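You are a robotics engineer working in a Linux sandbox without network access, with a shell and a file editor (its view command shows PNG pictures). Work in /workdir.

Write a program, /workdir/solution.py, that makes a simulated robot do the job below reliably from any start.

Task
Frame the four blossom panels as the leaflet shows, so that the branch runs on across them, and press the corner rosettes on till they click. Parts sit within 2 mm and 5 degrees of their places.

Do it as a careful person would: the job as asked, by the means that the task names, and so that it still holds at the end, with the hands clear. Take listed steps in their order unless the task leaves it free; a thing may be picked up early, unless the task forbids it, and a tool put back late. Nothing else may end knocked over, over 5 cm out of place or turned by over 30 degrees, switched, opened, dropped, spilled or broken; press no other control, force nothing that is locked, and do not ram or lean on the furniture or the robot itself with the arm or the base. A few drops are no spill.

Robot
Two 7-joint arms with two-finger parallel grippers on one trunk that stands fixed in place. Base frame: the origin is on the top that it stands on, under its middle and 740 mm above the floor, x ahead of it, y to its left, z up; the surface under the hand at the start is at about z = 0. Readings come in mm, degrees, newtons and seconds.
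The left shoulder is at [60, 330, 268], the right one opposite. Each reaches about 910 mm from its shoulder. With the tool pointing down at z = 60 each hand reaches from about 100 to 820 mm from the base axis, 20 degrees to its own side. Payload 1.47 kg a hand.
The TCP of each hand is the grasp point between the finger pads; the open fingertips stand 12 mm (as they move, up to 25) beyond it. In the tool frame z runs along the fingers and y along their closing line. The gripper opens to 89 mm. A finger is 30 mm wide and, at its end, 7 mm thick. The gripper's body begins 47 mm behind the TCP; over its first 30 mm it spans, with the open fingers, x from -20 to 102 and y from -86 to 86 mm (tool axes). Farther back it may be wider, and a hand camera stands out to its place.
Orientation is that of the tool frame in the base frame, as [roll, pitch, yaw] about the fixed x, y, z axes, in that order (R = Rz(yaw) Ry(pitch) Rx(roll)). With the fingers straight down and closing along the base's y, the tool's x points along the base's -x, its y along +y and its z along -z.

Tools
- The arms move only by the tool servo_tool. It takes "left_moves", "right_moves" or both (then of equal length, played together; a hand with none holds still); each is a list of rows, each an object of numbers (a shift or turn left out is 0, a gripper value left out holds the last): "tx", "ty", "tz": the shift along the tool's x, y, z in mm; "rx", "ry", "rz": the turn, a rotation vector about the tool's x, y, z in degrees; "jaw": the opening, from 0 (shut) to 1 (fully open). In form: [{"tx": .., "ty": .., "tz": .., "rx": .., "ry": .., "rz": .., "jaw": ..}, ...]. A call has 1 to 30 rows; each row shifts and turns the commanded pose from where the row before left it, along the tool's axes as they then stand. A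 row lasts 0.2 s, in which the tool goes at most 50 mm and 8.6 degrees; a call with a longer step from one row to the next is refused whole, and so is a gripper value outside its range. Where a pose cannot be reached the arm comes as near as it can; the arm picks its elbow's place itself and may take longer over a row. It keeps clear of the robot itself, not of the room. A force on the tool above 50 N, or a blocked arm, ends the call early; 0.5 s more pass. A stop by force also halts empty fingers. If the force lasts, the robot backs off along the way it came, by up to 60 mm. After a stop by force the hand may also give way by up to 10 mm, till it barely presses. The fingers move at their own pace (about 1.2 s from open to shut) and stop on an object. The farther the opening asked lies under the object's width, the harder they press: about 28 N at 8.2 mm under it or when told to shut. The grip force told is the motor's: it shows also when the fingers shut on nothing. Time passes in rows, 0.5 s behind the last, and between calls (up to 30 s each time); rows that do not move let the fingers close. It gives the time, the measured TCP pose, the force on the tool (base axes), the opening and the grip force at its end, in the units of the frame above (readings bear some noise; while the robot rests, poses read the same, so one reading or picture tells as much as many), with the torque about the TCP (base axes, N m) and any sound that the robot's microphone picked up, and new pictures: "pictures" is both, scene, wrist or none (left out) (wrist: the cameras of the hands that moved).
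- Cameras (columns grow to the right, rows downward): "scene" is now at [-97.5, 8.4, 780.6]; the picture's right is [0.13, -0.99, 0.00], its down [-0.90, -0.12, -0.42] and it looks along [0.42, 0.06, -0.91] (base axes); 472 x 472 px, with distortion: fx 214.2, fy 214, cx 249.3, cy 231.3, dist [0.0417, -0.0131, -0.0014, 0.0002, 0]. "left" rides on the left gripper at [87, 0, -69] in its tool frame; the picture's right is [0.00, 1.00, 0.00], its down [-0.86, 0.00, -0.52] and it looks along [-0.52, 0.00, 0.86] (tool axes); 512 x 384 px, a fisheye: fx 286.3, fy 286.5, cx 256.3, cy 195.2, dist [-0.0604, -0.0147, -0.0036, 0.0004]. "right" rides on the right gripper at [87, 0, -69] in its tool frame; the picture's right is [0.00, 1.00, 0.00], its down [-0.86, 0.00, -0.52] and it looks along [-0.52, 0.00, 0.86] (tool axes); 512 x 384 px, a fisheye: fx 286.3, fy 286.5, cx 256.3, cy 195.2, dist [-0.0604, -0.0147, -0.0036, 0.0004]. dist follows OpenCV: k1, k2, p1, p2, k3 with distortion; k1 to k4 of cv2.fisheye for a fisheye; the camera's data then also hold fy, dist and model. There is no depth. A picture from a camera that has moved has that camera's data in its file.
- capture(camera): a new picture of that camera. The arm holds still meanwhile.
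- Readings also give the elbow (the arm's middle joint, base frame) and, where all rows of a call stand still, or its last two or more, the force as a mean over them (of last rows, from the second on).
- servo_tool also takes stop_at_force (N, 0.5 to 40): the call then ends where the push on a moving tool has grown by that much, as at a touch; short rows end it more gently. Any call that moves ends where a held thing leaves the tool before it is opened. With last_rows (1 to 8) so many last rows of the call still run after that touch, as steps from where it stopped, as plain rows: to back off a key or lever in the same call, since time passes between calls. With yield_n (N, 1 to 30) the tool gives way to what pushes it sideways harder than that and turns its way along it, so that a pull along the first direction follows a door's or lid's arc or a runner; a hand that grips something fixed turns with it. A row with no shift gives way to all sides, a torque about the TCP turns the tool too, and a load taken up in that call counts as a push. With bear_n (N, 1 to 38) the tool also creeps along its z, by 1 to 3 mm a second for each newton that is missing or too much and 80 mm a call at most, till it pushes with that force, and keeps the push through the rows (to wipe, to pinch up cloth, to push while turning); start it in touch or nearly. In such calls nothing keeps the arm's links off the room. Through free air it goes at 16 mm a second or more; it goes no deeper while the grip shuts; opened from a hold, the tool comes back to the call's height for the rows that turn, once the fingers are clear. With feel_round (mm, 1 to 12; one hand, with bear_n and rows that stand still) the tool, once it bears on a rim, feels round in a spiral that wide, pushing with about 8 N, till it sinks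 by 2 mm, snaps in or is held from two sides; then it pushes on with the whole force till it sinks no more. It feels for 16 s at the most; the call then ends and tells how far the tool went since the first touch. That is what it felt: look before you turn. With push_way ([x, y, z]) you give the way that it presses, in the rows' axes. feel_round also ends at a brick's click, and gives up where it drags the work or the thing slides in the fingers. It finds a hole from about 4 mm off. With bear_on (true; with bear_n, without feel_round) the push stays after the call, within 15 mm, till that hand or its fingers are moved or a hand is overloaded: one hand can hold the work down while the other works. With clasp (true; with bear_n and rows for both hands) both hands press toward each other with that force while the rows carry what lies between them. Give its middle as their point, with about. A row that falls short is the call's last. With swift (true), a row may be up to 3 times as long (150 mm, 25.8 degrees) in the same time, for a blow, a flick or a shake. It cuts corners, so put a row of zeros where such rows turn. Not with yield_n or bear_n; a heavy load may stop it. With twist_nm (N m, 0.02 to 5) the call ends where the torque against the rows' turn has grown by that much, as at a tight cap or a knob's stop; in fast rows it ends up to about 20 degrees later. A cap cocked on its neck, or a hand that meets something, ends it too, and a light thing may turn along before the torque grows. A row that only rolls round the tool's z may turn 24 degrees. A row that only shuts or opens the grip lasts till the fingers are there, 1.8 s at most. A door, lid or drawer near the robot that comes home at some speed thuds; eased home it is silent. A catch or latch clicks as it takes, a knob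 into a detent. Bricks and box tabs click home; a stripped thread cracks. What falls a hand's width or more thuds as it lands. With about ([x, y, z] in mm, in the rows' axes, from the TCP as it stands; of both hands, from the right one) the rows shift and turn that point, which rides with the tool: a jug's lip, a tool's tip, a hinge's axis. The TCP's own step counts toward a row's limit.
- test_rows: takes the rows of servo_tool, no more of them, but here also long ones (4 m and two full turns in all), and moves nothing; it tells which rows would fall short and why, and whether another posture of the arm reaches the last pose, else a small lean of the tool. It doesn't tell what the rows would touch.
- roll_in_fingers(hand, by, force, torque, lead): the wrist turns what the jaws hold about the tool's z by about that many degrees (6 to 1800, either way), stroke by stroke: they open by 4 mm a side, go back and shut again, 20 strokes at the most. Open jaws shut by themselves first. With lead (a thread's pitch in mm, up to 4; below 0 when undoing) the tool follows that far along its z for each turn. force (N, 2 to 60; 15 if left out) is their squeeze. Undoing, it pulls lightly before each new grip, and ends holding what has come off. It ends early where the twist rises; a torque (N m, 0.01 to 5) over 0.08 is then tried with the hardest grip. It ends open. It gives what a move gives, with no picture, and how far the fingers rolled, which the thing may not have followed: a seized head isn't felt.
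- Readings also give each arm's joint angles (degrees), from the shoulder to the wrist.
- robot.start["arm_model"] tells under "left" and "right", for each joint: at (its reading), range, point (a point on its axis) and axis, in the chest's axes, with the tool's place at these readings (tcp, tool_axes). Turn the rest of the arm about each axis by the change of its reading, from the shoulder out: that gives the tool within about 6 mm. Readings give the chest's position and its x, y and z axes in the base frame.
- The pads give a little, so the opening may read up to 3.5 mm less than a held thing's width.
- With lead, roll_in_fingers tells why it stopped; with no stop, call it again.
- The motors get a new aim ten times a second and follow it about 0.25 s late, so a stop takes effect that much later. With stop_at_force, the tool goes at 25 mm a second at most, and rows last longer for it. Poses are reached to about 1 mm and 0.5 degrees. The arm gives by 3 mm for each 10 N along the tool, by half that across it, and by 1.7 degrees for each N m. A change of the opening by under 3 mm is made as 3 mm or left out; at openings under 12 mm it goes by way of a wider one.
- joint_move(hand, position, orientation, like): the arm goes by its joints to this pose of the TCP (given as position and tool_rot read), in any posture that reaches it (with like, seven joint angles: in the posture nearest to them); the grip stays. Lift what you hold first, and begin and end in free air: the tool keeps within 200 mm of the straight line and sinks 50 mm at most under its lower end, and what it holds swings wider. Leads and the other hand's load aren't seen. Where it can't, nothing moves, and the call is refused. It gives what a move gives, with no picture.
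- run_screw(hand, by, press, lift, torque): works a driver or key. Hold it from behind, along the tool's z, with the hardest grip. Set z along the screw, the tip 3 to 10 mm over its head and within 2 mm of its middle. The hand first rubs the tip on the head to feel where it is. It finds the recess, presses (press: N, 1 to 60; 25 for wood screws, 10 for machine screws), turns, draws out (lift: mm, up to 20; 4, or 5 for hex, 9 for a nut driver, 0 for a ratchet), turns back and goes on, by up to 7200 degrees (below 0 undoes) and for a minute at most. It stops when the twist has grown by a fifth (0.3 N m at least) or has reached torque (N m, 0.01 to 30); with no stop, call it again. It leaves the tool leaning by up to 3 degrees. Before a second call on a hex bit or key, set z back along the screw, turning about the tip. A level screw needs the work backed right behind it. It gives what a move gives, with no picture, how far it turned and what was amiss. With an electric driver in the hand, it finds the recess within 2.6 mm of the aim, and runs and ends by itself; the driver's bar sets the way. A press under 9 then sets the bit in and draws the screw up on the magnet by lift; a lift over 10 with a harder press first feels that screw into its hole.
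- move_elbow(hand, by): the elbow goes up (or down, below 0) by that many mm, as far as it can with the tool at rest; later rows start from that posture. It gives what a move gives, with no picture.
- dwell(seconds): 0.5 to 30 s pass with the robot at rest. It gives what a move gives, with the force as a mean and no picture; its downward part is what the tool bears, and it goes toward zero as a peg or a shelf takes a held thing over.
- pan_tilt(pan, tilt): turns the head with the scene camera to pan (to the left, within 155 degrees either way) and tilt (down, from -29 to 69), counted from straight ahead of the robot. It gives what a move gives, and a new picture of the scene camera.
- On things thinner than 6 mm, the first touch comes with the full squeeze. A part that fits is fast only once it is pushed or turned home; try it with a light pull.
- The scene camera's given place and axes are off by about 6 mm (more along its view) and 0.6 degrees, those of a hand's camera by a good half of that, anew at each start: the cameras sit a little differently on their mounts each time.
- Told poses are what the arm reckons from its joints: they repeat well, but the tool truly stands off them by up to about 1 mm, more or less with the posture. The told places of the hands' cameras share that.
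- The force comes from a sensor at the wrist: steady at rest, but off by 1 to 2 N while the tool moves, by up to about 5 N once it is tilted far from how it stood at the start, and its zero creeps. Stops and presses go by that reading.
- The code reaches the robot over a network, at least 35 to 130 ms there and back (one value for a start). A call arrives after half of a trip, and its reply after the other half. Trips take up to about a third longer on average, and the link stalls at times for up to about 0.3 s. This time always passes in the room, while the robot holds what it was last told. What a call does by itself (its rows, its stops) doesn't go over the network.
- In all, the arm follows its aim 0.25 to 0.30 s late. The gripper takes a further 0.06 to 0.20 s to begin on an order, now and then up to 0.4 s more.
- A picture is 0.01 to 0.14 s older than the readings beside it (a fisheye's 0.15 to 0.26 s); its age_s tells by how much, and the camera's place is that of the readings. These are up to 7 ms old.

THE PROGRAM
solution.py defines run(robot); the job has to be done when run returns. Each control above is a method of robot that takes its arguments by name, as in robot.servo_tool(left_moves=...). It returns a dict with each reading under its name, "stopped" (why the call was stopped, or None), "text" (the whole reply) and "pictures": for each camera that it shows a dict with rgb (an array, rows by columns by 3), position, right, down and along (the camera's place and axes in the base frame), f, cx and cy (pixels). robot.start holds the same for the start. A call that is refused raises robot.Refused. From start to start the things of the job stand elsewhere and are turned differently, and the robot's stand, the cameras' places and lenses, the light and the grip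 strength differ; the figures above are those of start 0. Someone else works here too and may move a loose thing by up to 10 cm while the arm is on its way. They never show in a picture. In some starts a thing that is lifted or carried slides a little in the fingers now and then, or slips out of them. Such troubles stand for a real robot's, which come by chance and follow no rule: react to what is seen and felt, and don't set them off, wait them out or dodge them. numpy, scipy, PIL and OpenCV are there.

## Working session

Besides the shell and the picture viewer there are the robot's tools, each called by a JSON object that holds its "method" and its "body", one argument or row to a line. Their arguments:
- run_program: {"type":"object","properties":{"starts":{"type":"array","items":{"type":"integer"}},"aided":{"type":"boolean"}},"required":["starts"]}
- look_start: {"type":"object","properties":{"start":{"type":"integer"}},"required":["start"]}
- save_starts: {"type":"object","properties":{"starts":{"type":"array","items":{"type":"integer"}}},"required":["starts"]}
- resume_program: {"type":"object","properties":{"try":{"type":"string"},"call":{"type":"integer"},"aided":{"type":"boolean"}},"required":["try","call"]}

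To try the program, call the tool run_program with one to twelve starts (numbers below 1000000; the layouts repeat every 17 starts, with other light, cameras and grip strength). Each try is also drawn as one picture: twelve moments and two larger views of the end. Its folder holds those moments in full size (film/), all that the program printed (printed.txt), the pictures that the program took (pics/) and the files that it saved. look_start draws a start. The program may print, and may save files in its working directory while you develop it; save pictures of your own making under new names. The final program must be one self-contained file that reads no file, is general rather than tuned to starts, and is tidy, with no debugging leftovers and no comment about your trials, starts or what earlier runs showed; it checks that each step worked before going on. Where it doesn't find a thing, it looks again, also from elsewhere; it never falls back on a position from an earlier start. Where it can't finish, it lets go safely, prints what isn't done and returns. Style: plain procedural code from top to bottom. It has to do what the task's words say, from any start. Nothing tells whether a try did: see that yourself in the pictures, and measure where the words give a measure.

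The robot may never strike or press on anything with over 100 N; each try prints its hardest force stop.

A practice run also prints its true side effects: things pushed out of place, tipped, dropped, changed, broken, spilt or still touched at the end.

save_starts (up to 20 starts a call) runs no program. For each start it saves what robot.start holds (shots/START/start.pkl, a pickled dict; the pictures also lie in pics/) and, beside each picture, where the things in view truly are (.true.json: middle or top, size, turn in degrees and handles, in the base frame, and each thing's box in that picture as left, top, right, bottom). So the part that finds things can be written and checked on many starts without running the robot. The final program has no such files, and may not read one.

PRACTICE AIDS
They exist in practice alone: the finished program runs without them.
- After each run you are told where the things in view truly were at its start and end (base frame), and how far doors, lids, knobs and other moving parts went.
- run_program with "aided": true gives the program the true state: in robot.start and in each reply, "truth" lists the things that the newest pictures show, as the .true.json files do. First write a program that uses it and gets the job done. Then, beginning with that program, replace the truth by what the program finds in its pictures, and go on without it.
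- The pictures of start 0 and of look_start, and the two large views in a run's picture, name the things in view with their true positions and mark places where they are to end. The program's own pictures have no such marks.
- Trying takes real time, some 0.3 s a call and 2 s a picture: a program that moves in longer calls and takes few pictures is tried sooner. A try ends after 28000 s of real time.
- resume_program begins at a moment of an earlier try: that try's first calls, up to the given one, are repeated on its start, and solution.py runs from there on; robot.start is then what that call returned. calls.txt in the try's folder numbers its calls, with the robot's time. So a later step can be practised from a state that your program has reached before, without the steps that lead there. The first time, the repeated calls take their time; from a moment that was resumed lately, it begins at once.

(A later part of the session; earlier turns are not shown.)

View /workdir/dev/a.png

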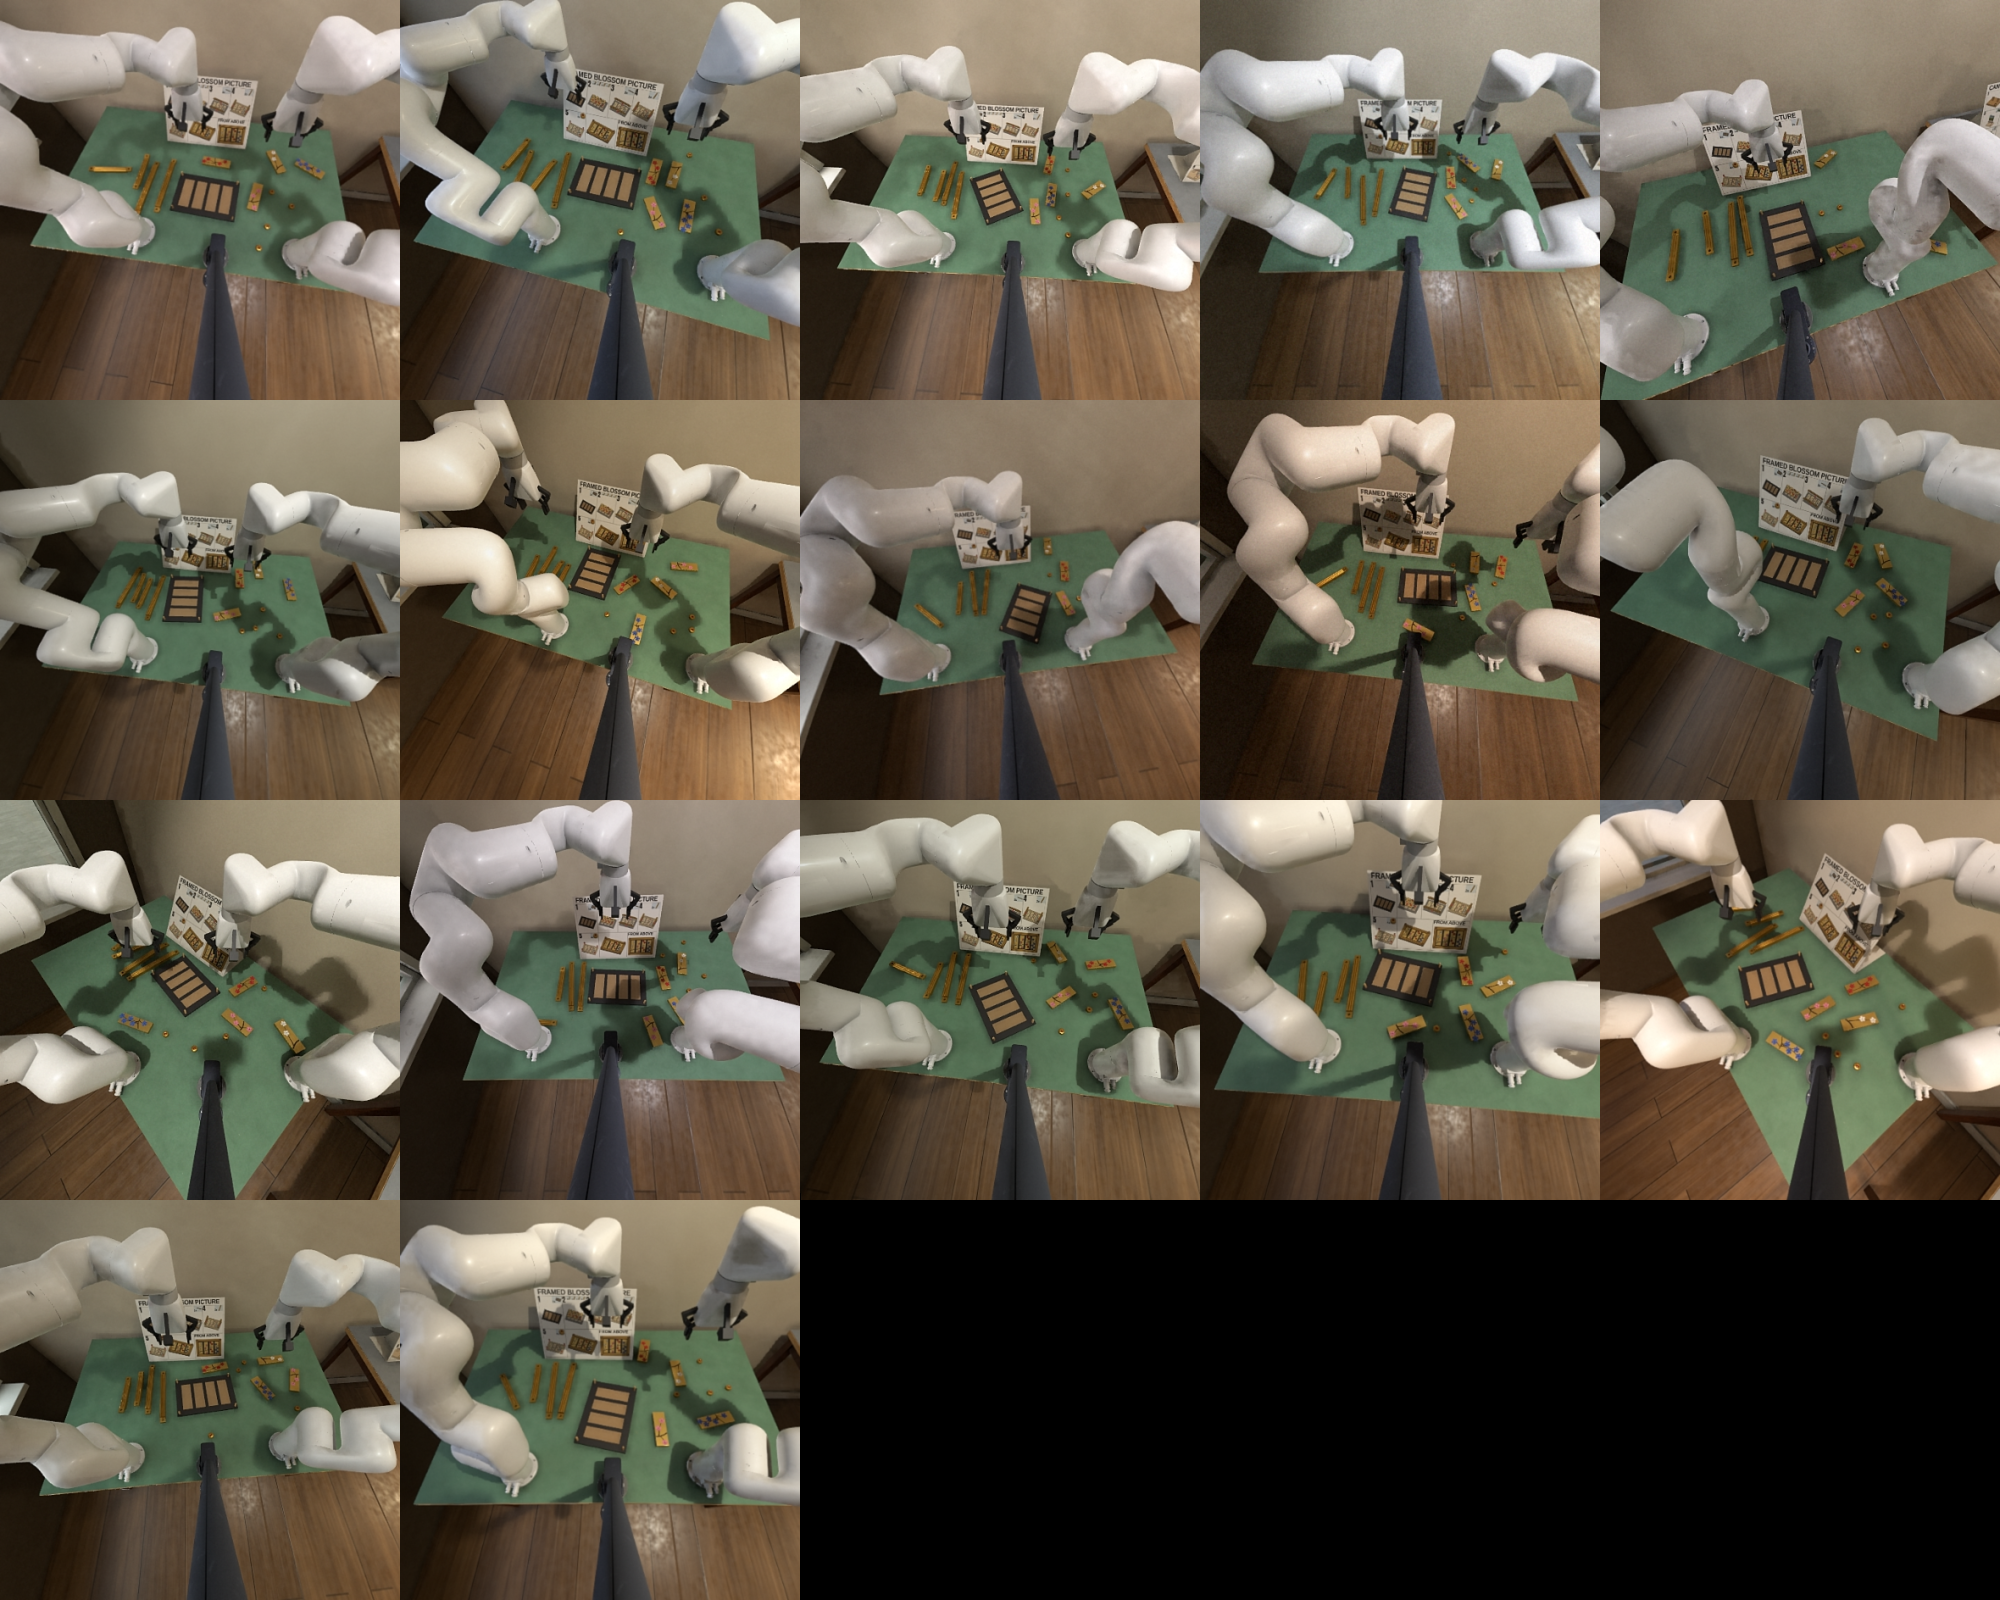

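```bash
cd /workdir; mkdir -p src; cat > src/a_base.py <<'E'
"""Frames the four blossom panels: panels, long mouldings, short mouldings, rosettes.

Lengths are in mm and angles in degrees. A pose is a 4 x 4 matrix. A part's own frame has its
origin in the middle of its underside and x along its length.
"""
from itertools import product
from types import SimpleNamespace

import cv2
import numpy as np
from numpy.linalg import inv, norm
from scipy.ndimage import gaussian_filter1d, map_coordinates
from scipy.spatial.transform import Rotation

HANDS = ("left", "right")
OTHER = {"left": "right", "right": "left"}
OUTWARD = {"left": 1, "right": -1}

# What the program knows at present: the last readings, the arms and the things on the table.
now = SimpleNamespace()


class Trouble(Exception):
    """A step did not work out."""


# ---------------------------------------------------------------- poses and solids

def pose(x=0.0, y=0.0, z=0.0, yaw=0.0, pitch=0.0, roll=0.0):
    matrix = np.eye(4)
    matrix[:3, :3] = Rotation.from_euler("xyz", [roll, pitch, yaw], degrees=True).as_matrix()
    matrix[:3, 3] = x, y, z
    return matrix


def from_step(step):
    """The pose for a shift and a rotation vector."""
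    matrix = np.eye(4)
    matrix[:3, :3] = cv2.Rodrigues(np.radians(step[3:6]))[0]
    matrix[:3, 3] = step[:3]
    return matrix


def step_between(start, end):
    """Shift and rotation vector from one pose to another, in the axes of the first."""
    change = inv(start) @ end
    return np.r_[change[:3, 3], Rotation.from_matrix(change[:3, :3]).as_rotvec(degrees=True)]


def carried(frame, points):
    return np.asarray(points, float) @ frame[:3, :3].T + frame[:3, 3]


def raised(frame, by):
    return pose(z=by) @ frame


def yaw_of(frame):
    return np.degrees(np.arctan2(frame[1, 0], frame[0, 0]))


def wrapped(angle):
    return (angle + 180) % 360 - 180


def unit(vectors):
    return vectors / (norm(vectors, axis=-1, keepdims=True) + 1e-12)


def prism(outline, low, high):
    """An upright convex prism, as ten planes (outward normal and offset), some of them repeated."""
    outline = np.asarray(outline, float)
    along = unit(np.roll(outline, -1, 0) - outline)
    normals = np.c_[along[:, 1], -along[:, 0]]
    sides = np.c_[normals, np.zeros(len(outline)), -(normals * outline).sum(1)]
    return np.resize(np.vstack([sides, [0, 0, 1, -high], [0, 0, -1, low]]), (10, 4))


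def oblong(x0, x1, y0, y1):
    (x0, x1), (y0, y1) = sorted((x0, x1)), sorted((y0, y1))
    return [(x0, y0), (x1, y0), (x1, y1), (x0, y1)]


def octagon(radius, x=0.0, y=0.0):
    angles = np.radians(np.arange(0, 360, 45))
    return np.c_[x + radius * np.cos(angles), y + radius * np.sin(angles)]


def solids_at(frame, prisms):
    return np.array([prism(*shape) for shape in prisms]) @ inv(frame)


def distance_to(solids, points):
    """Roughly how far each point is from the nearest solid; never more than it truly is."""
    return (np.tensordot(points, solids[..., :3], (-1, -1)) + solids[..., 3]).max(-1).min(-1)


def ray_lengths(solids, eye, rays):
    """How far each ray goes till it meets each solid (infinite where it misses)."""
    rate = np.tensordot(rays, solids[..., :3], (-1, -1)) + 1e-12
    reach = -(solids[..., :3] @ eye + solids[..., 3]) / rate
    enter = np.where(rate < 0, reach, 0).max(-1)
    leave = np.where(rate > 0, reach, np.inf).min(-1)
    return np.where(enter < leave, enter, np.inf)


# ---------------------------------------------------------------- the kit

POCKET = (46.9, 140.9)
POCKET_X = (-93, -31, 31, 93)
POCKET_FLOOR, BOARD_TOP, FRAME_TOP, PEG_TOP, ROSETTE_TOP = 9, 12, 32, 40, 47
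PEG_X, PEG_Y = 134, 88
CORNERS = list(product((-PEG_X, PEG_X), (-PEG_Y, PEG_Y)))

# The leaflet's picture: the panels from left to right, with the middles of their blossoms.
BLOSSOMS = {
    "white": [(54, -12), (15.5, 3)],
    "pink": [(33, -8), (0.5, 10), (-58, -8)],
    "red": [(62, 8), (44, -10), (-19, 7), (-44, -10)],
    "blue": [(39, 9), (-7, -8), (-27, 11), (-48, -8), (-67, 8)],
}

# Each kind of thing as prisms (outline, low, high), and its length and width.
PRISMS = {
    "panel": [(oblong(-70, 70, -23, 23), 0, 15.7)],
    "long": [(oblong(-121.5, 121.5, -12, 12), 0, 17.7)]
            + [(oblong(s * 121, s * 146, -12, 12), 0, 10) for s in (-1, 1)],
    "short": [(oblong(-76, 76, -12, 12), 0, 17.7)]
             + [(oblong(s * 75.5, s * 100, -12, 12), 10, 20) for s in (-1, 1)],
    "rosette": [(octagon(13), 0, 7.5), (octagon(5), 7, 14)],
    "board": [(oblong(-146, 146, -100, 100), 0, POCKET_FLOOR)]
             + [(oblong(-146, 146, s * 71.5, s * 100), 8, BOARD_TOP) for s in (-1, 1)]
             + [(oblong(s * 117.5, s * 146, -99, 99), 8, BOARD_TOP) for s in (-1, 1)]
             + [(oblong(x - 6.5, x + 6.5, -99, 99), 8, BOARD_TOP) for x in (-62, 0, 62)],
}
PEGS = [(octagon(4.5, x, y), BOARD_TOP, PEG_TOP) for x, y in CORNERS]
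SIZE = {"panel": (140, 46), "long": (292, 24), "short": (200, 24), "rosette": (24, 24),
        "board": (292, 200), "leaflet": (420, 193)}
LEAFLET_HEIGHT = 265
E
cat > src/d_arm.py <<'E'


# ---------------------------------------------------------------- the arms and the room round them

FINGERS_DOWN = pose(roll=180)
SURVEY_HEIGHT = 330
POST = [(octagon(46), 0, 55), (oblong(-30, 70, -29, 29), 55, 108)]


def finger_length(gap):
    """How far the fingertips stand beyond the TCP at this opening."""
    return np.interp(gap, [0, 24, 36, 46.5, 67, 89], [24.4, 25.2, 24.6, 23.3, 19.5, 12.3])


def hand_balls(gap):
    """Balls (x, y, z, radius) in the tool frame that fill out the hand."""
    balls = [(0, 0, -125, 56), (0, 0, -180, 48), (0, 0, -235, 50), (90, 0, -72, 27), (58, 0, -98, 28)]
    for side in (-1, 1):
        balls += [(x, side * (gap / 2 + 4), finger_length(gap) - 7, 7) for x in (-9, 9)]
        balls += [(0, side * (gap / 2 + 6), -15, 17), (0, side * (35 + 0.35 * gap), -60, 20),
                  (0, side * 16, -85, 40)]
    return np.array(balls, float)


def load_balls(kind, grip):
    """Balls in the tool frame that fill out a part held with this grip."""
    length, width = SIZE[kind]
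    along = np.linspace(10 - length / 2, length / 2 - 10, length // 20 + 1)
    centres = carried(grip, [(x, y, 10) for x in along for y in {12 - width / 2, width / 2 - 12}])
    return np.c_[centres, np.full(len(centres), 15)]


def set_up_arm(hand):
    model = now.robot.start["arm_model"][hand]
    chest = np.array(now.read["chest position"], float)
    points, axes = np.array(model["point"]) + chest, unit(np.array(model["axis"], float))
    twists = np.zeros((7, 4, 4))
    twists[:, :3, :3] = np.cross(np.eye(3), axes[:, None])
    twists[:, :3, 3] = np.cross(points, axes)
    home = np.eye(4)
    home[:3, :3] = Rotation.from_matrix(np.array(model["tool_axes"]).T).as_matrix()
    home[:3, 3] = model["tcp"] + chest
    return SimpleNamespace(
        points=points, axes=axes, twists=twists, home=home, zero=np.array(model["at"]),
        limits=np.array(model["range"]), foot=points[0, :2], aim=tool_pose(hand),
        mount=CAMERA_MOUNT, table_tint=None, parked=False, load=None, grip=None)


def arm_at(hand, joints):
    """The tool's pose and the joints' points and axes at these joint angles."""
    arm = now.arms[hand]
    turn = np.radians(joints - arm.zero)[:, None, None]
    frames = np.eye(4) + np.sin(turn) * arm.twists + (1 - np.cos(turn)) * (arm.twists @ arm.twists)
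    for i in range(1, 7):
        frames[i] = frames[i - 1] @ frames[i]
    points = np.einsum("nij,nj->ni", frames[:, :3, :3], arm.points) + frames[:, :3, 3]
    return frames[6] @ arm.home, points, np.einsum("nij,nj->ni", frames[:, :3, :3], arm.axes)


def joints_along(hand, joints, path):
    """The joint angles with which the arm would follow a path, or None where it could not."""
    limits, track = now.arms[hand].limits, []
    for goal in path:
        for _ in range(8):
            tool, points, axes = arm_at(hand, joints)
            turn = cv2.Rodrigues(goal[:3, :3] @ tool[:3, :3].T)[0].ravel()
            error = np.r_[(goal[:3, 3] - tool[:3, 3]) / 300, turn]
            if norm(error) < 0.004:
                break
            rates = np.c_[np.cross(axes, tool[:3, 3] - points) / 300, axes]
            joints = joints + np.degrees(rates @ np.linalg.solve(rates.T @ rates + 1e-3 * np.eye(6), error))
        else:
            return None
        stretched = joints[3] < 25
        if stretched or (joints < limits[:, 0] + 4).any() or (joints > limits[:, 1] - 4).any():
            return None
        track.append(joints)
    return track


def link_balls(hand, joints):
    """Balls in the base frame that fill out the arm from above the shoulder to the wrist."""
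    shoulder, elbow, wrist, flange = arm_at(hand, joints)[1][[1, 3, 5, 6]]
    centres = [shoulder + (elbow - shoulder) * s for s in (0.7, 1)]
    centres += [elbow + (wrist - elbow) * s for s in (0.2, 0.4, 0.6, 0.8, 1)] + [flange]
    return np.c_[centres, [60, 80, 80, 70, 60, 60, 60, 50]]


def balls_at(frame, balls):
    return np.c_[carried(frame, balls[:, :3]), balls[:, 3]]


def tall_things():
    """The solids that a hand cannot pass over: the walls, the robot's stand and the leaflet."""
    solids = [now.walls, solids_at(np.eye(4), POST), solids_at(pose(4, pitch=-7.5), [(octagon(28), 100, 900)])]
    for arm in now.arms.values():
        solids.append(solids_at(pose(*arm.foot), [(octagon(68), 0, 13), (octagon(51), 0, 320)]))
    if now.leaflet is not None:
        solids.append(leaflet_solid())
    return np.vstack(solids)


def leaflet_solid():
    length, depth = SIZE["leaflet"]
    gable = [(-depth / 2, 0), (depth / 2, 0), (4, LEAFLET_HEIGHT), (-4, LEAFLET_HEIGHT)]
    return solids_at(now.leaflet @ pose(yaw=90, roll=90), [(gable, -length / 2, length / 2)])


def clearance(hand, path, balls, track=None):
    """The least gap on a path to the tall things; given the joints' track, also to the other arm."""
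    own = np.vstack([balls_at(tool, balls) for tool in path])
    gaps = []
    if track is not None:
        other = OTHER[hand]
        own = np.vstack([own] + [link_balls(hand, joints) for joints in track])
        theirs = np.vstack([link_balls(other, joint_angles(other)), balls_at(tool_pose(other), hand_balls(89)),
                            [*now.arms[other].foot, 268, 100]])
        gaps.append((norm(own[:, None, :3] - theirs[:, :3], axis=2) - theirs[:, 3]).min(1) - own[:, 3])
    gaps.append(distance_to(tall_things(), own[:, :3]) - own[:, 3])
    return np.min(gaps)


def to_polar(hand, tool):
    """A tool pose as seen from the arm's foot: radius, bearing, height, wrist turn, pitch, roll."""
    x, y = tool[:2, 3] - now.arms[hand].foot
    bearing = np.degrees(np.arctan2(y, x))
    roll, pitch, yaw = Rotation.from_matrix((tool @ FINGERS_DOWN)[:3, :3]).as_euler("xyz", degrees=True)
    return np.array([np.hypot(x, y), bearing, tool[2, 3], wrapped(yaw - bearing), pitch, roll])


def from_polar(hand, polar):
    radius, bearing, height, turn, pitch, roll = polar
    x, y = now.arms[hand].foot + radius * np.array([np.cos(np.radians(bearing)), np.sin(np.radians(bearing))])
    return pose(x, y, height, bearing + turn, pitch, roll) @ FINGERS_DOWN


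def line(start, end, stride=35):
    """The poses on the straight way to `end`, one for each row."""
    step = step_between(start, end)
    count = int(max(norm(step[:3]) / stride, norm(step[3:]) / 7)) + 1
    return [start @ from_step(step * i / count) for i in range(1, count + 1)]


def arc(hand, start, end):
    """The poses on the way round the arm's foot between two polar poses, one for each row."""
    radius, bearing, height, turn, pitch, roll = end - start
    length = norm([radius, np.radians(bearing) * max(start[0], end[0]), height])
    count = int(max(length / 40, (np.hypot(bearing + turn, pitch) + abs(roll)) / 8)) + 1
    return [from_polar(hand, start + (end - start) * i / count) for i in range(1, count + 1)]


def ways(hand, start, end):
    """Ways from one pose to another, the plainest first. Each is a list of legs: up, across, down."""
    first, last = to_polar(hand, start), to_polar(hand, end)
    middle = (first[1] + last[1]) / 2
    turning_places = [None] + [(radius, bearing) for radius in (400, 310, 490, 245)
                               for bearing in (middle, first[1], last[1])]
    for least, place in product((0, 200, 380), turning_places):
        height = max(first[2], last[2], least)
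        up, down = np.r_[first[:2], height, first[3:]], np.r_[last[:2], height, last[3:]]
        stops = [up, down]
        if place is not None:
            stops[1:1] = [np.r_[place, height, wrapped(stop[3]), 0, 0] for stop in (up, down)]
        across = [tool for a, b in zip(stops, stops[1:]) for tool in arc(hand, a, b)]
        rise = [arc(hand, first, up)] if height > first[2] + 1 else []
        fall = [arc(hand, down, last)] if height > last[2] + 1 else []
        yield rise + [across] + fall


def find_way(hand, joints, start, end, balls):
    """The first way that is free and in reach, with the joint angles at its end; else None."""
    margin = min(20, clearance(hand, [start, end], balls) - 3)
    if margin < 0:
        return None
    tries = 0
    for legs in ways(hand, start, end):
        path = sum(legs, [])
        if clearance(hand, path, balls) < margin:
            continue
        track = joints_along(hand, joints, path)
        if track is not None and clearance(hand, path, balls, track) >= min(margin, 5):
            return legs, track[-1]
        tries += 1
        if tries == 5:
            break
    return None


# ---------------------------------------------------------------- moving

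def tool_pose(hand):
    roll, pitch, yaw = now.read[hand + "_tool_rot"]
    return pose(*now.read[hand + "_position"], yaw, pitch, roll)


def joint_angles(hand):
    return np.array(now.read[hand + "_joint angles"], float)


def finger_gap(hand):
    return now.read[hand + "_finger_gap"]


def rows_for(start, path):
    names = ("tx", "ty", "tz", "rx", "ry", "rz")
    return [dict(zip(names, step_between(a, b).tolist())) for a, b in zip([start] + path, path)]


def servo(hand, rows, **options):
    now.read = now.robot.servo_tool(**{hand + "_moves": rows}, **options)


def in_reach(hand, legs):
    """Asks the robot whether it could follow these legs."""
    stride = -(-sum(map(len, legs)) // (30 - len(legs)))
    path = [tool for leg in legs for tool in leg[::-stride][::-1]]
    rows = rows_for(now.arms[hand].aim, path)
    return "fall short" not in now.robot.test_rows(**{hand + "_moves": rows})["text"]


def follow(hand, path):
    """Moves the tool through free air along these poses."""
    arm = now.arms[hand]
    arm.parked = False
    for i in range(0, len(path), 30):
        piece = path[i:i + 30]
        servo(hand, rows_for(arm.aim, piece))
        arm.aim = tool_pose(hand) if now.read["stopped"] else piece[-1]
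        if now.read["stopped"]:
            raise Trouble(now.read["stopped"])


def move(hand, goal, stride=35):
    follow(hand, line(now.arms[hand].aim, goal, stride))


def own_balls(hand):
    arm = now.arms[hand]
    balls = hand_balls(finger_gap(hand))
    return balls if arm.load is None else np.vstack([balls, load_balls(arm.load.kind, arm.grip)])


def travel(hand, goal):
    """Takes the tool to a pose round whatever is in the way. Tells whether it got there."""
    arm = now.arms[hand]
    way = find_way(hand, joint_angles(hand), arm.aim, goal, own_balls(hand))
    if way is None or not in_reach(hand, way[0]):
        return False
    for leg in way[0]:
        follow(hand, leg)
    miss = step_between(arm.aim, tool_pose(hand))
    arm.aim = arm.aim @ from_step(0.3 * miss)
    return norm(miss[:3]) < 10


def set_gap(hand, gap):
    servo(hand, [{"jaw": float(np.clip(gap / 89, 0, 1))}])


def raise_elbow(hand):
    """Keeps the elbow up, where it is clear of everything and the wrist has its whole range."""
    if abs(joint_angles(hand)[2]) > 20:
        try:
            now.read = now.robot.move_elbow(hand=hand, by=200)
        except now.robot.Refused:
            pass


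def park(hand):
    """Folds an arm up on its own side, out of the other's way."""
    if now.arms[hand].parked:
        return
    for bearing, radius in ((70, 270), (40, 260), (15, 260), (0, 260), (-20, 260)):
        if travel(hand, from_polar(hand, [radius, OUTWARD[hand] * bearing, SURVEY_HEIGHT, 0, 0, 0])):
            raise_elbow(hand)
            now.arms[hand].parked = True
            return
E
cat > src/b_cam.py <<'E'


# ---------------------------------------------------------------- cameras

CAMERA_MOUNT = pose(87, 0, -69, yaw=90, roll=-31.17)


def project(lens, camera, points):
    """The pixels at which a camera sees these points, and whether they are well inside its picture."""
    local = (points - camera[:3, 3]) @ camera[:3, :3]
    sideways = norm(local[..., :2], axis=-1) + 1e-9
    angle = np.arctan2(sideways, local[..., 2])
    if lens["model"] == "fisheye":
        radius = angle * np.polyval([*lens["dist"][3::-1], 1], angle ** 2)
    else:
        slope = np.tan(np.minimum(angle, 1.0))
        radius = slope * np.polyval([lens["dist"][4], lens["dist"][1], lens["dist"][0], 1], slope ** 2)
    pixels = local[..., :2] * (radius / sideways)[..., None] * [lens["f"], lens["fy"]] + [lens["cx"], lens["cy"]]
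    size = np.array(lens["rgb"].shape[1::-1])
    return pixels, (angle < 0.98) & (pixels > 4).all(-1) & (pixels < size - 5).all(-1)


def tint_of(rgb):
    """Red and blue against green, as logarithms: a shadow leaves them much as they are."""
    logs = np.log(cv2.GaussianBlur(rgb.astype(np.float32), (0, 0), 0.7) + 6)
    return logs[..., [0, 2]] - logs[..., [1]]


def table_tint(tint):
    greenish = (tint < -0.04).all(-1)
    return np.median(tint[greenish], axis=0)


def colours(tint, table):
    """Which pixels are gold and which are the table's green."""
    red, blue = np.moveaxis(tint - table, -1, 0)
    return (red > 0.2) & (blue < -0.22), (abs(red) < 0.14) & (abs(blue) < 0.2)


def look(hand):
    """A picture from a hand's camera, taken at rest, with the pose of the tool."""
    servo(hand, [{}], pictures="wrist")
    lens = now.read["pictures"][hand]
    tint = tint_of(lens["rgb"])
    if now.arms[hand].table_tint is None:
        now.arms[hand].table_tint = table_tint(tint)
    return SimpleNamespace(hand=hand, lens=lens, tool=tool_pose(hand), gap=finger_gap(hand),
                           tint=tint, logs=np.log(lens["rgb"].astype(np.float32) + 20))


def camera_of(view):
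    return view.tool @ now.arms[view.hand].mount


def find_table(lens):
    """The table's top in a picture of the scene camera: its pose (y toward the wall) and size."""
    camera = np.eye(4)
    camera[:3] = np.transpose([lens[key] for key in ("right", "down", "along", "position")])
    x, y = np.meshgrid(np.arange(-700, 1300, 5.0), np.arange(-1300, 1300, 5.0))
    pixels, seen = project(lens, camera, np.dstack([x, y, 0 * x]))
    tint = tint_of(lens["rgb"])
    green = colours(tint, table_tint(tint))[1] & (tint[..., 0] < -0.02)
    top = cv2.remap(green.astype(np.uint8), pixels.astype(np.float32), None, cv2.INTER_NEAREST) & seen
    count, labels, stats, _ = cv2.connectedComponentsWithStats(cv2.morphologyEx(top, cv2.MORPH_OPEN, np.ones((5, 5))))
    top = np.isin(labels, [i for i in range(1, count) if stats[i, cv2.CC_STAT_AREA] > 400])
    centre, size, yaw = cv2.minAreaRect(np.c_[x[top], y[top]].astype(np.float32))
    yaw = (yaw + 90 * (size[0] < size[1])) % 180 - 180
    return pose(*centre, yaw=yaw), (max(size), min(size))
E
cat > src/t_survey.py <<'E'


def sweep(hand):
    """Pictures of the table from above, all round an arm's foot."""
    park(OTHER[hand])
    views, out = [], OUTWARD[hand]
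    for bearing in (-70, -35, 0, 35, 70):
        for radius in (400, 270):
            if travel(hand, from_polar(hand, [radius, out * bearing, SURVEY_HEIGHT, -out * 90, -28, 0])):
                views.append(look(hand))
                break
    return views


def set_up(robot):
    now.robot, now.read, now.leaflet = robot, robot.start, None
    now.arms = {hand: set_up_arm(hand) for hand in HANDS}
    now.table, now.table_size = find_table(robot.start["pictures"]["scene"])
    x, y = np.array(now.table_size) / 2
    now.walls = solids_at(now.table, [(oblong(-3000, 3000, y, 3000), -1000, 2000)]
                          + [(oblong(s * (x + 250), s * 3000, -3000, 3000), -1000, 2000) for s in (-1, 1)])


def run(robot):
    import pickle, time
    set_up(robot)
    print('table', now.table[:2,3].round(), round(yaw_of(now.table),1), np.round(now.table_size))
    for hand in HANDS:
        move(hand, raised(tool_pose(hand), max(0, SURVEY_HEIGHT - tool_pose(hand)[2, 3])))
        set_gap(hand, 89)
    views = sweep("left") + sweep("right")
    park('right')
    print(len(views), [(v.hand[0], *to_polar(v.hand, v.tool)[:2].round().tolist()) for v in views])
    print([(to_polar(h, tool_pose(h))[:2].round().tolist(), joint_angles(h).round().tolist()) for h in HANDS])
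    pickle.dump(dict(start=robot.start, views=[dict(hand=v.hand, lens=v.lens, tool=v.tool, gap=v.gap) for v in views]), open('views.pkl', 'wb'))
E
cat src/a_base.py src/b_cam.py src/d_arm.py src/t_survey.py > solution.py
cat > dev/t.py <<'E'
import sys,pickle,time; sys.path.insert(0,'/workdir')
from solution import *
for s in range(17):
    st=pickle.load(open(f'shots/{s}/start.pkl','rb'))
    set_up(SimpleNamespace(start=st))
    out=[]
    t=time.time()
    for h in HANDS:
        a=raised(tool_pose(h),max(0,330-tool_pose(h)[2,3]))
        q=joints_along(h,joint_angles(h),line(tool_pose(h),a))[-1]
        out.append(round(clearance(h,[a],hand_balls(89),[q])))
        out.append([b for b,r in ((70, 270), (40, 260), (15, 260), (0, 260), (-20, 260)) if find_way(h,q,a,from_polar(h,[r,OUTWARD[h]*b,330,0,0,0]),hand_balls(89))])
    print(s,now.table[:2,3].round(),round(yaw_of(now.table),1),np.round(now.table_size),'wall',round(distance_to(now.walls[:1],np.zeros(3))),out,round(time.time()-t,1), norm(step_between(arm_at('left',joint_angles('left'))[0],tool_pose('left'))).round(2))
E
python3 dev/t.py
```

```text
0 [355. 112.] -90.0 [1305.  820.] wall 765 [96, [70, 40, 15, 0, -20], 83, [70, 40, 15, 0, -20]] 0.1 0.34
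1 [320. 152.] -90.0 [1305.  820.] wall 730 [50, [], 95, [70, 40, 15, 0, -20]] 0.1 0.53
2 [365. 105.] -90.0 [1300.  810.] wall 770 [94, [70, 40, 15, 0, -20], 80, [70, 40, 15, 0, -20]] 0.1 0.98
3 [365.   0.] -90.0 [1300.  820.] wall 775 [93, [70, 40, 15, 0, -20], 51, [70, 40, 15, 0, -20]] 0.1 1.04
4 [ 362. -105.] -90.0 [1300.  815.] wall 770 [78, [70, 40, 15, 0, -20], 96, [70, 40, 15, 0, -20]] 0.1 0.48
5 [371. 114.] -90.7 [1300.  818.] wall 779 [72, [70, 40, 15, 0, -20], 96, [70, 40, 15, 0, -20]] 0.1 0.57
6 [370. 215.] -90.0 [1310.  820.] wall 780 [92, [70, 40, 15, 0, -20], 92, [40, 15, 0, -20]] 0.1 0.33
7 [ 368. -116.] -89.5 [1304.  819.] wall 776 [90, [70, 40, 15, 0, -20], 96, [70, 40, 15, 0, -20]] 0.1 0.42
8 [314.  19.] -90.5 [1288.  814.] wall 720 [85, [70, 40, 15, 0, -20], 71, [70, 40, 15, 0, -20]] 0.1 0.37
9 [325. 255.] -90.0 [1310.  820.] wall 735 [95, [70, 40, 15, 0, -20], 72, [40, 15, 0, -20]] 0.1 0.19
10 [385. 177.] -135.0 [1305.  817.] wall 555 [87, [70, 40, 15, 0, -20], 96, [0, -20]] 0.1 0.48
11 [305. -45.] -89.7 [1292.  808.] wall 708 [83, [70, 40, 15, 0, -20], 69, [70, 40, 15, 0, -20]] 0.1 0.52
12 [378. 107.] -90.0 [1335.  835.] wall 795 [92, [70, 40, 15, 0, -20], 84, [70, 40, 15, 0, -20]] 0.1 0.5
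13 [322.   5.] -90.0 [1310.  825.] wall 735 [88, [70, 40, 15, 0, -20], 71, [70, 40, 15, 0, -20]] 0.1 0.72
14 [404. 161.] -135.0 [1301.  824.] wall 583 [84, [70, 40, 15, 0, -20], 96, [0, -20]] 0.1 0.36
15 [345.  10.] -90.0 [1280.  800.] wall 745 [95, [70, 40, 15, 0, -20], 51, [70, 40, 15, 0, -20]] 0.1 0.58
16 [362.   0.] -90.0 [1290.  805.] wall 765 [83, [70, 40, 15, 0, -20], 52, [70, 40, 15, 0, -20]] 0.1 1.12
```

```bash
cd /workdir; python3 - <<'E'
s=open('src/d_arm.py').read()
s=s.replace('''def ways(hand, start, end):
    """Ways from one pose to another, the plainest first. Each is a list of legs: up, across, down."""
    first, last = to_polar(hand, start), to_polar(hand, end)
''','''def ways(hand, joints, start, end):
    """Ways from one pose to another, the plainest first. Each is a list of legs: up, across, down."""
    first, last = to_polar(hand, start), to_polar(hand, end)
    wrist = OUTWARD[hand] * joints[6]
    first[3] = wrist + wrapped(first[3] - wrist)
''').replace('wrapped(stop[3])','stop[3]').replace('in ways(hand, start, end)','in ways(hand, joints, start, end)')
open('src/d_arm.py','w').write(s)
E
cat src/a_base.py src/b_cam.py src/d_arm.py src/t_survey.py > solution.py; python3 dev/t.py | head -2
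```

```text
0 [355. 112.] -90.0 [1305.  820.] wall 765 [96, [70, 40, 15, 0, -20], 83, [70, 40, 15, 0, -20]] 0.1 0.34
1 [320. 152.] -90.0 [1305.  820.] wall 730 [50, [70, 40, 15, 0, -20], 95, [70, 40, 15, 0, -20]] 0.1 0.53
```

{"method": "run_program", "body": {
  "starts": [1,4,10],
  "aided": true
}}

```text
start 1: the program ran to its end; ended at 58 s after 43 calls; force stops 0; side effects: none; picture: runs/011_start1/film.png
truly, at the start (base frame, mm): frame back board middle [330.0, 150.0, 20.0], turned -90.0 degrees; white blossom panel middle [441.0, -141.0, 9.0], turned 83.0 degrees; pink blossom panel middle [237.0, -82.0, 9.0], turned -61.0 degrees; red blossom panel middle [435.0, -52.0, 9.0], turned 84.0 degrees; blue blossom panel middle [254.0, -214.0, 9.0], turned -94.0 degrees; long gilt moulding middle [302.0, 346.0, 10.0], turned 7.0 degrees; short gilt moulding middle [373.0, 597.0, 10.0], turned -12.0 degrees; long gilt moulding middle [247.0, 443.0, 10.0], turned -13.0 degrees; short gilt moulding middle [308.0, 531.0, 10.0], turned 2.0 degrees; corner rosette middle [572.0, -201.0, 8.0], turned 155.0 degrees; corner rosette middle [124.0, 34.0, 8.0], turned -116.0 degrees; corner rosette middle [219.0, -339.0, 8.0], turned 140.0 degrees; corner rosette middle [358.0, -278.0, 8.0], turned 89.0 degrees; leaflet middle [618.0, 207.0, 133.0], turned -91.0 degrees
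truly, at the end (base frame, mm): frame back board middle [330.0, 150.0, 20.0], turned -90.0 degrees; white blossom panel middle [441.0, -141.0, 9.0], turned 83.0 degrees; pink blossom panel middle [237.0, -82.0, 9.0], turned -61.0 degrees; red blossom panel middle [435.0, -52.0, 9.0], turned 84.0 degrees; blue blossom panel middle [254.0, -214.0, 9.0], turned -94.0 degrees; long gilt moulding middle [302.0, 346.0, 10.0], turned 7.0 degrees; short gilt moulding middle [373.0, 597.0, 10.0], turned -12.0 degrees; long gilt moulding middle [247.0, 443.0, 10.0], turned -13.0 degrees; short gilt moulding middle [308.0, 531.0, 10.0], turned 2.0 degrees; corner rosette middle [572.0, -201.0, 8.0], turned 155.0 degrees; corner rosette middle [124.0, 34.0, 8.0], turned -116.0 degrees; corner rosette middle [219.0, -339.0, 8.0], turned 140.0 degrees; corner rosette middle [358.0, -278.0, 8.0], turned 89.0 degrees
table [320. 152.] -90.0 [1305.  820.]
10 [('l', 400.0, -70.0), ('l', 400.0, -35.0), ('l', 400.0, 0.0), ('l', 400.0, 35.0), ('l', 400.0, 70.0), ('r', 400.0, 70.0), ('r', 400.0, 35.0), ('r', 401.0, 0.0), ('r', 400.0, -35.0), ('r', 270.0, -70.0)]
[([271.0, 70.0], [-47.0, -43.0, -15.0, 135.0, -10.0, 88.0, 13.0]), ([270.0, -70.0], [-82.0, -41.0, 8.0, 135.0, 5.0, 86.0, -6.0])]

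start 4: the program ran to its end; ended at 48 s after 40 calls; force stops 0; side effects: none; picture: runs/011_start4/film.png
truly, at the start (base frame, mm): frame back board middle [284.0, -49.0, 20.0], turned -1.0 degrees; white blossom panel middle [650.0, -335.0, 9.0], turned -147.0 degrees; pink blossom panel middle [169.0, -242.0, 9.0], turned -176.0 degrees; red blossom panel middle [286.0, -576.0, 9.0], turned -104.0 degrees; blue blossom panel middle [92.0, -539.0, 9.0], turned 147.0 degrees; long gilt moulding middle [401.0, 115.0, 10.0], turned 1.0 degrees; short gilt moulding middle [404.0, 258.0, 10.0], turned 4.0 degrees; long gilt moulding middle [379.0, 164.0, 10.0], turned -2.0 degrees; short gilt moulding middle [348.0, 380.0, 10.0], turned -3.0 degrees; corner rosette middle [348.0, -206.0, 8.0], turned -88.0 degrees; corner rosette middle [337.0, -466.0, 8.0], turned -90.0 degrees; corner rosette middle [135.0, -412.0, 8.0], turned 130.0 degrees; corner rosette middle [351.0, -291.0, 8.0], turned 53.0 degrees; leaflet middle [667.0, -20.0, 133.0], turned -92.0 degrees
truly, at the end (base frame, mm): frame back board middle [284.0, -49.0, 20.0], turned -1.0 degrees; white blossom panel middle [650.0, -335.0, 9.0], turned -147.0 degrees; pink blossom panel middle [169.0, -242.0, 9.0], turned -176.0 degrees; red blossom panel middle [286.0, -576.0, 9.0], turned -104.0 degrees; blue blossom panel middle [92.0, -539.0, 9.0], turned 147.0 degrees; long gilt moulding middle [401.0, 115.0, 10.0], turned 1.0 degrees; short gilt moulding middle [404.0, 258.0, 10.0], turned 4.0 degrees; long gilt moulding middle [379.0, 164.0, 10.0], turned -2.0 degrees; short gilt moulding middle [348.0, 380.0, 10.0], turned -3.0 degrees; corner rosette middle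 [348.0, -206.0, 8.0], turned -88.0 degrees; corner rosette middle [337.0, -466.0, 8.0], turned -90.0 degrees; corner rosette middle [135.0, -412.0, 8.0], turned 130.0 degrees; corner rosette middle [351.0, -291.0, 8.0], turned 53.0 degrees
table [ 362. -105.] -90.0 [1300.  815.]
10 [('l', 400.0, -70.0), ('l', 400.0, -35.0), ('l', 400.0, -0.0), ('l', 401.0, 35.0), ('l', 270.0, 70.0), ('r', 400.0, 70.0), ('r', 401.0, 35.0), ('r', 400.0, -0.0), ('r', 401.0, -35.0), ('r', 401.0, -70.0)]
[([270.0, 70.0], [-70.0, -41.0, 0.0, 135.0, -0.0, 86.0, 0.0]), ([270.0, -70.0], [-67.0, -41.0, -2.0, 135.0, -1.0, 86.0, 2.0])]

start 10: the program ran to its end; ended at 40 s after 31 calls; force stops 0; side effects: none; picture: runs/011_start10/film.png
truly, at the start (base frame, mm): frame back board middle [449.0, 140.0, 20.0], turned -140.0 degrees; white blossom panel middle [203.0, -307.0, 9.0], turned -62.0 degrees; pink blossom panel middle [256.0, -100.0, 9.0], turned -42.0 degrees; red blossom panel middle [438.0, -137.0, 9.0], turned -144.0 degrees; blue blossom panel middle [240.0, 326.0, 9.0], turned 162.0 degrees; long gilt moulding middle [556.0, 303.0, 10.0], turned -49.0 degrees; short gilt moulding middle [726.0, 483.0, 10.0], turned 153.0 degrees; long gilt moulding middle [598.0, 355.0, 10.0], turned -42.0 degrees; short gilt moulding middle [647.0, 436.0, 10.0], turned -54.0 degrees; corner rosette middle [195.0, 193.0, 8.0], turned 139.0 degrees; corner rosette middle [193.0, -53.0, 8.0], turned -13.0 degrees; corner rosette middle [139.0, 72.0, 8.0], turned 21.0 degrees; corner rosette middle [432.0, -234.0, 8.0], turned 90.0 degrees; leaflet middle [705.0, 54.0, 133.0], turned -131.0 degrees
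truly, at the end (base frame, mm): frame back board middle [449.0, 140.0, 20.0], turned -140.0 degrees; white blossom panel middle [203.0, -307.0, 9.0], turned -62.0 degrees; pink blossom panel middle [256.0, -100.0, 9.0], turned -42.0 degrees; red blossom panel middle [438.0, -137.0, 9.0], turned -144.0 degrees; blue blossom panel middle [240.0, 326.0, 9.0], turned 162.0 degrees; long gilt moulding middle [556.0, 303.0, 10.0], turned -49.0 degrees; short gilt moulding middle [726.0, 483.0, 10.0], turned 153.0 degrees; long gilt moulding middle [598.0, 355.0, 10.0], turned -42.0 degrees; short gilt moulding middle [647.0, 436.0, 10.0], turned -54.0 degrees; corner rosette middle [195.0, 193.0, 8.0], turned 139.0 degrees; corner rosette middle [193.0, -53.0, 8.0], turned -13.0 degrees; corner rosette middle [139.0, 72.0, 8.0], turned 21.0 degrees; corner rosette middle [432.0, -234.0, 8.0], turned 90.0 degrees
table [385. 177.] -135.0 [1305.  817.]
7 [('l', 400.0, -70.0), ('l', 400.0, -35.0), ('l', 400.0, -0.0), ('l', 400.0, 35.0), ('l', 400.0, 70.0), ('r', 400.0, 70.0), ('r', 400.0, 35.0)]
[([270.0, 70.0], [-62.0, -42.0, -6.0, 135.0, -4.0, 86.0, 5.0]), ([259.0, -0.0], [-8.0, -44.0, 5.0, 136.0, 4.0, 87.0, -5.0])]
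```

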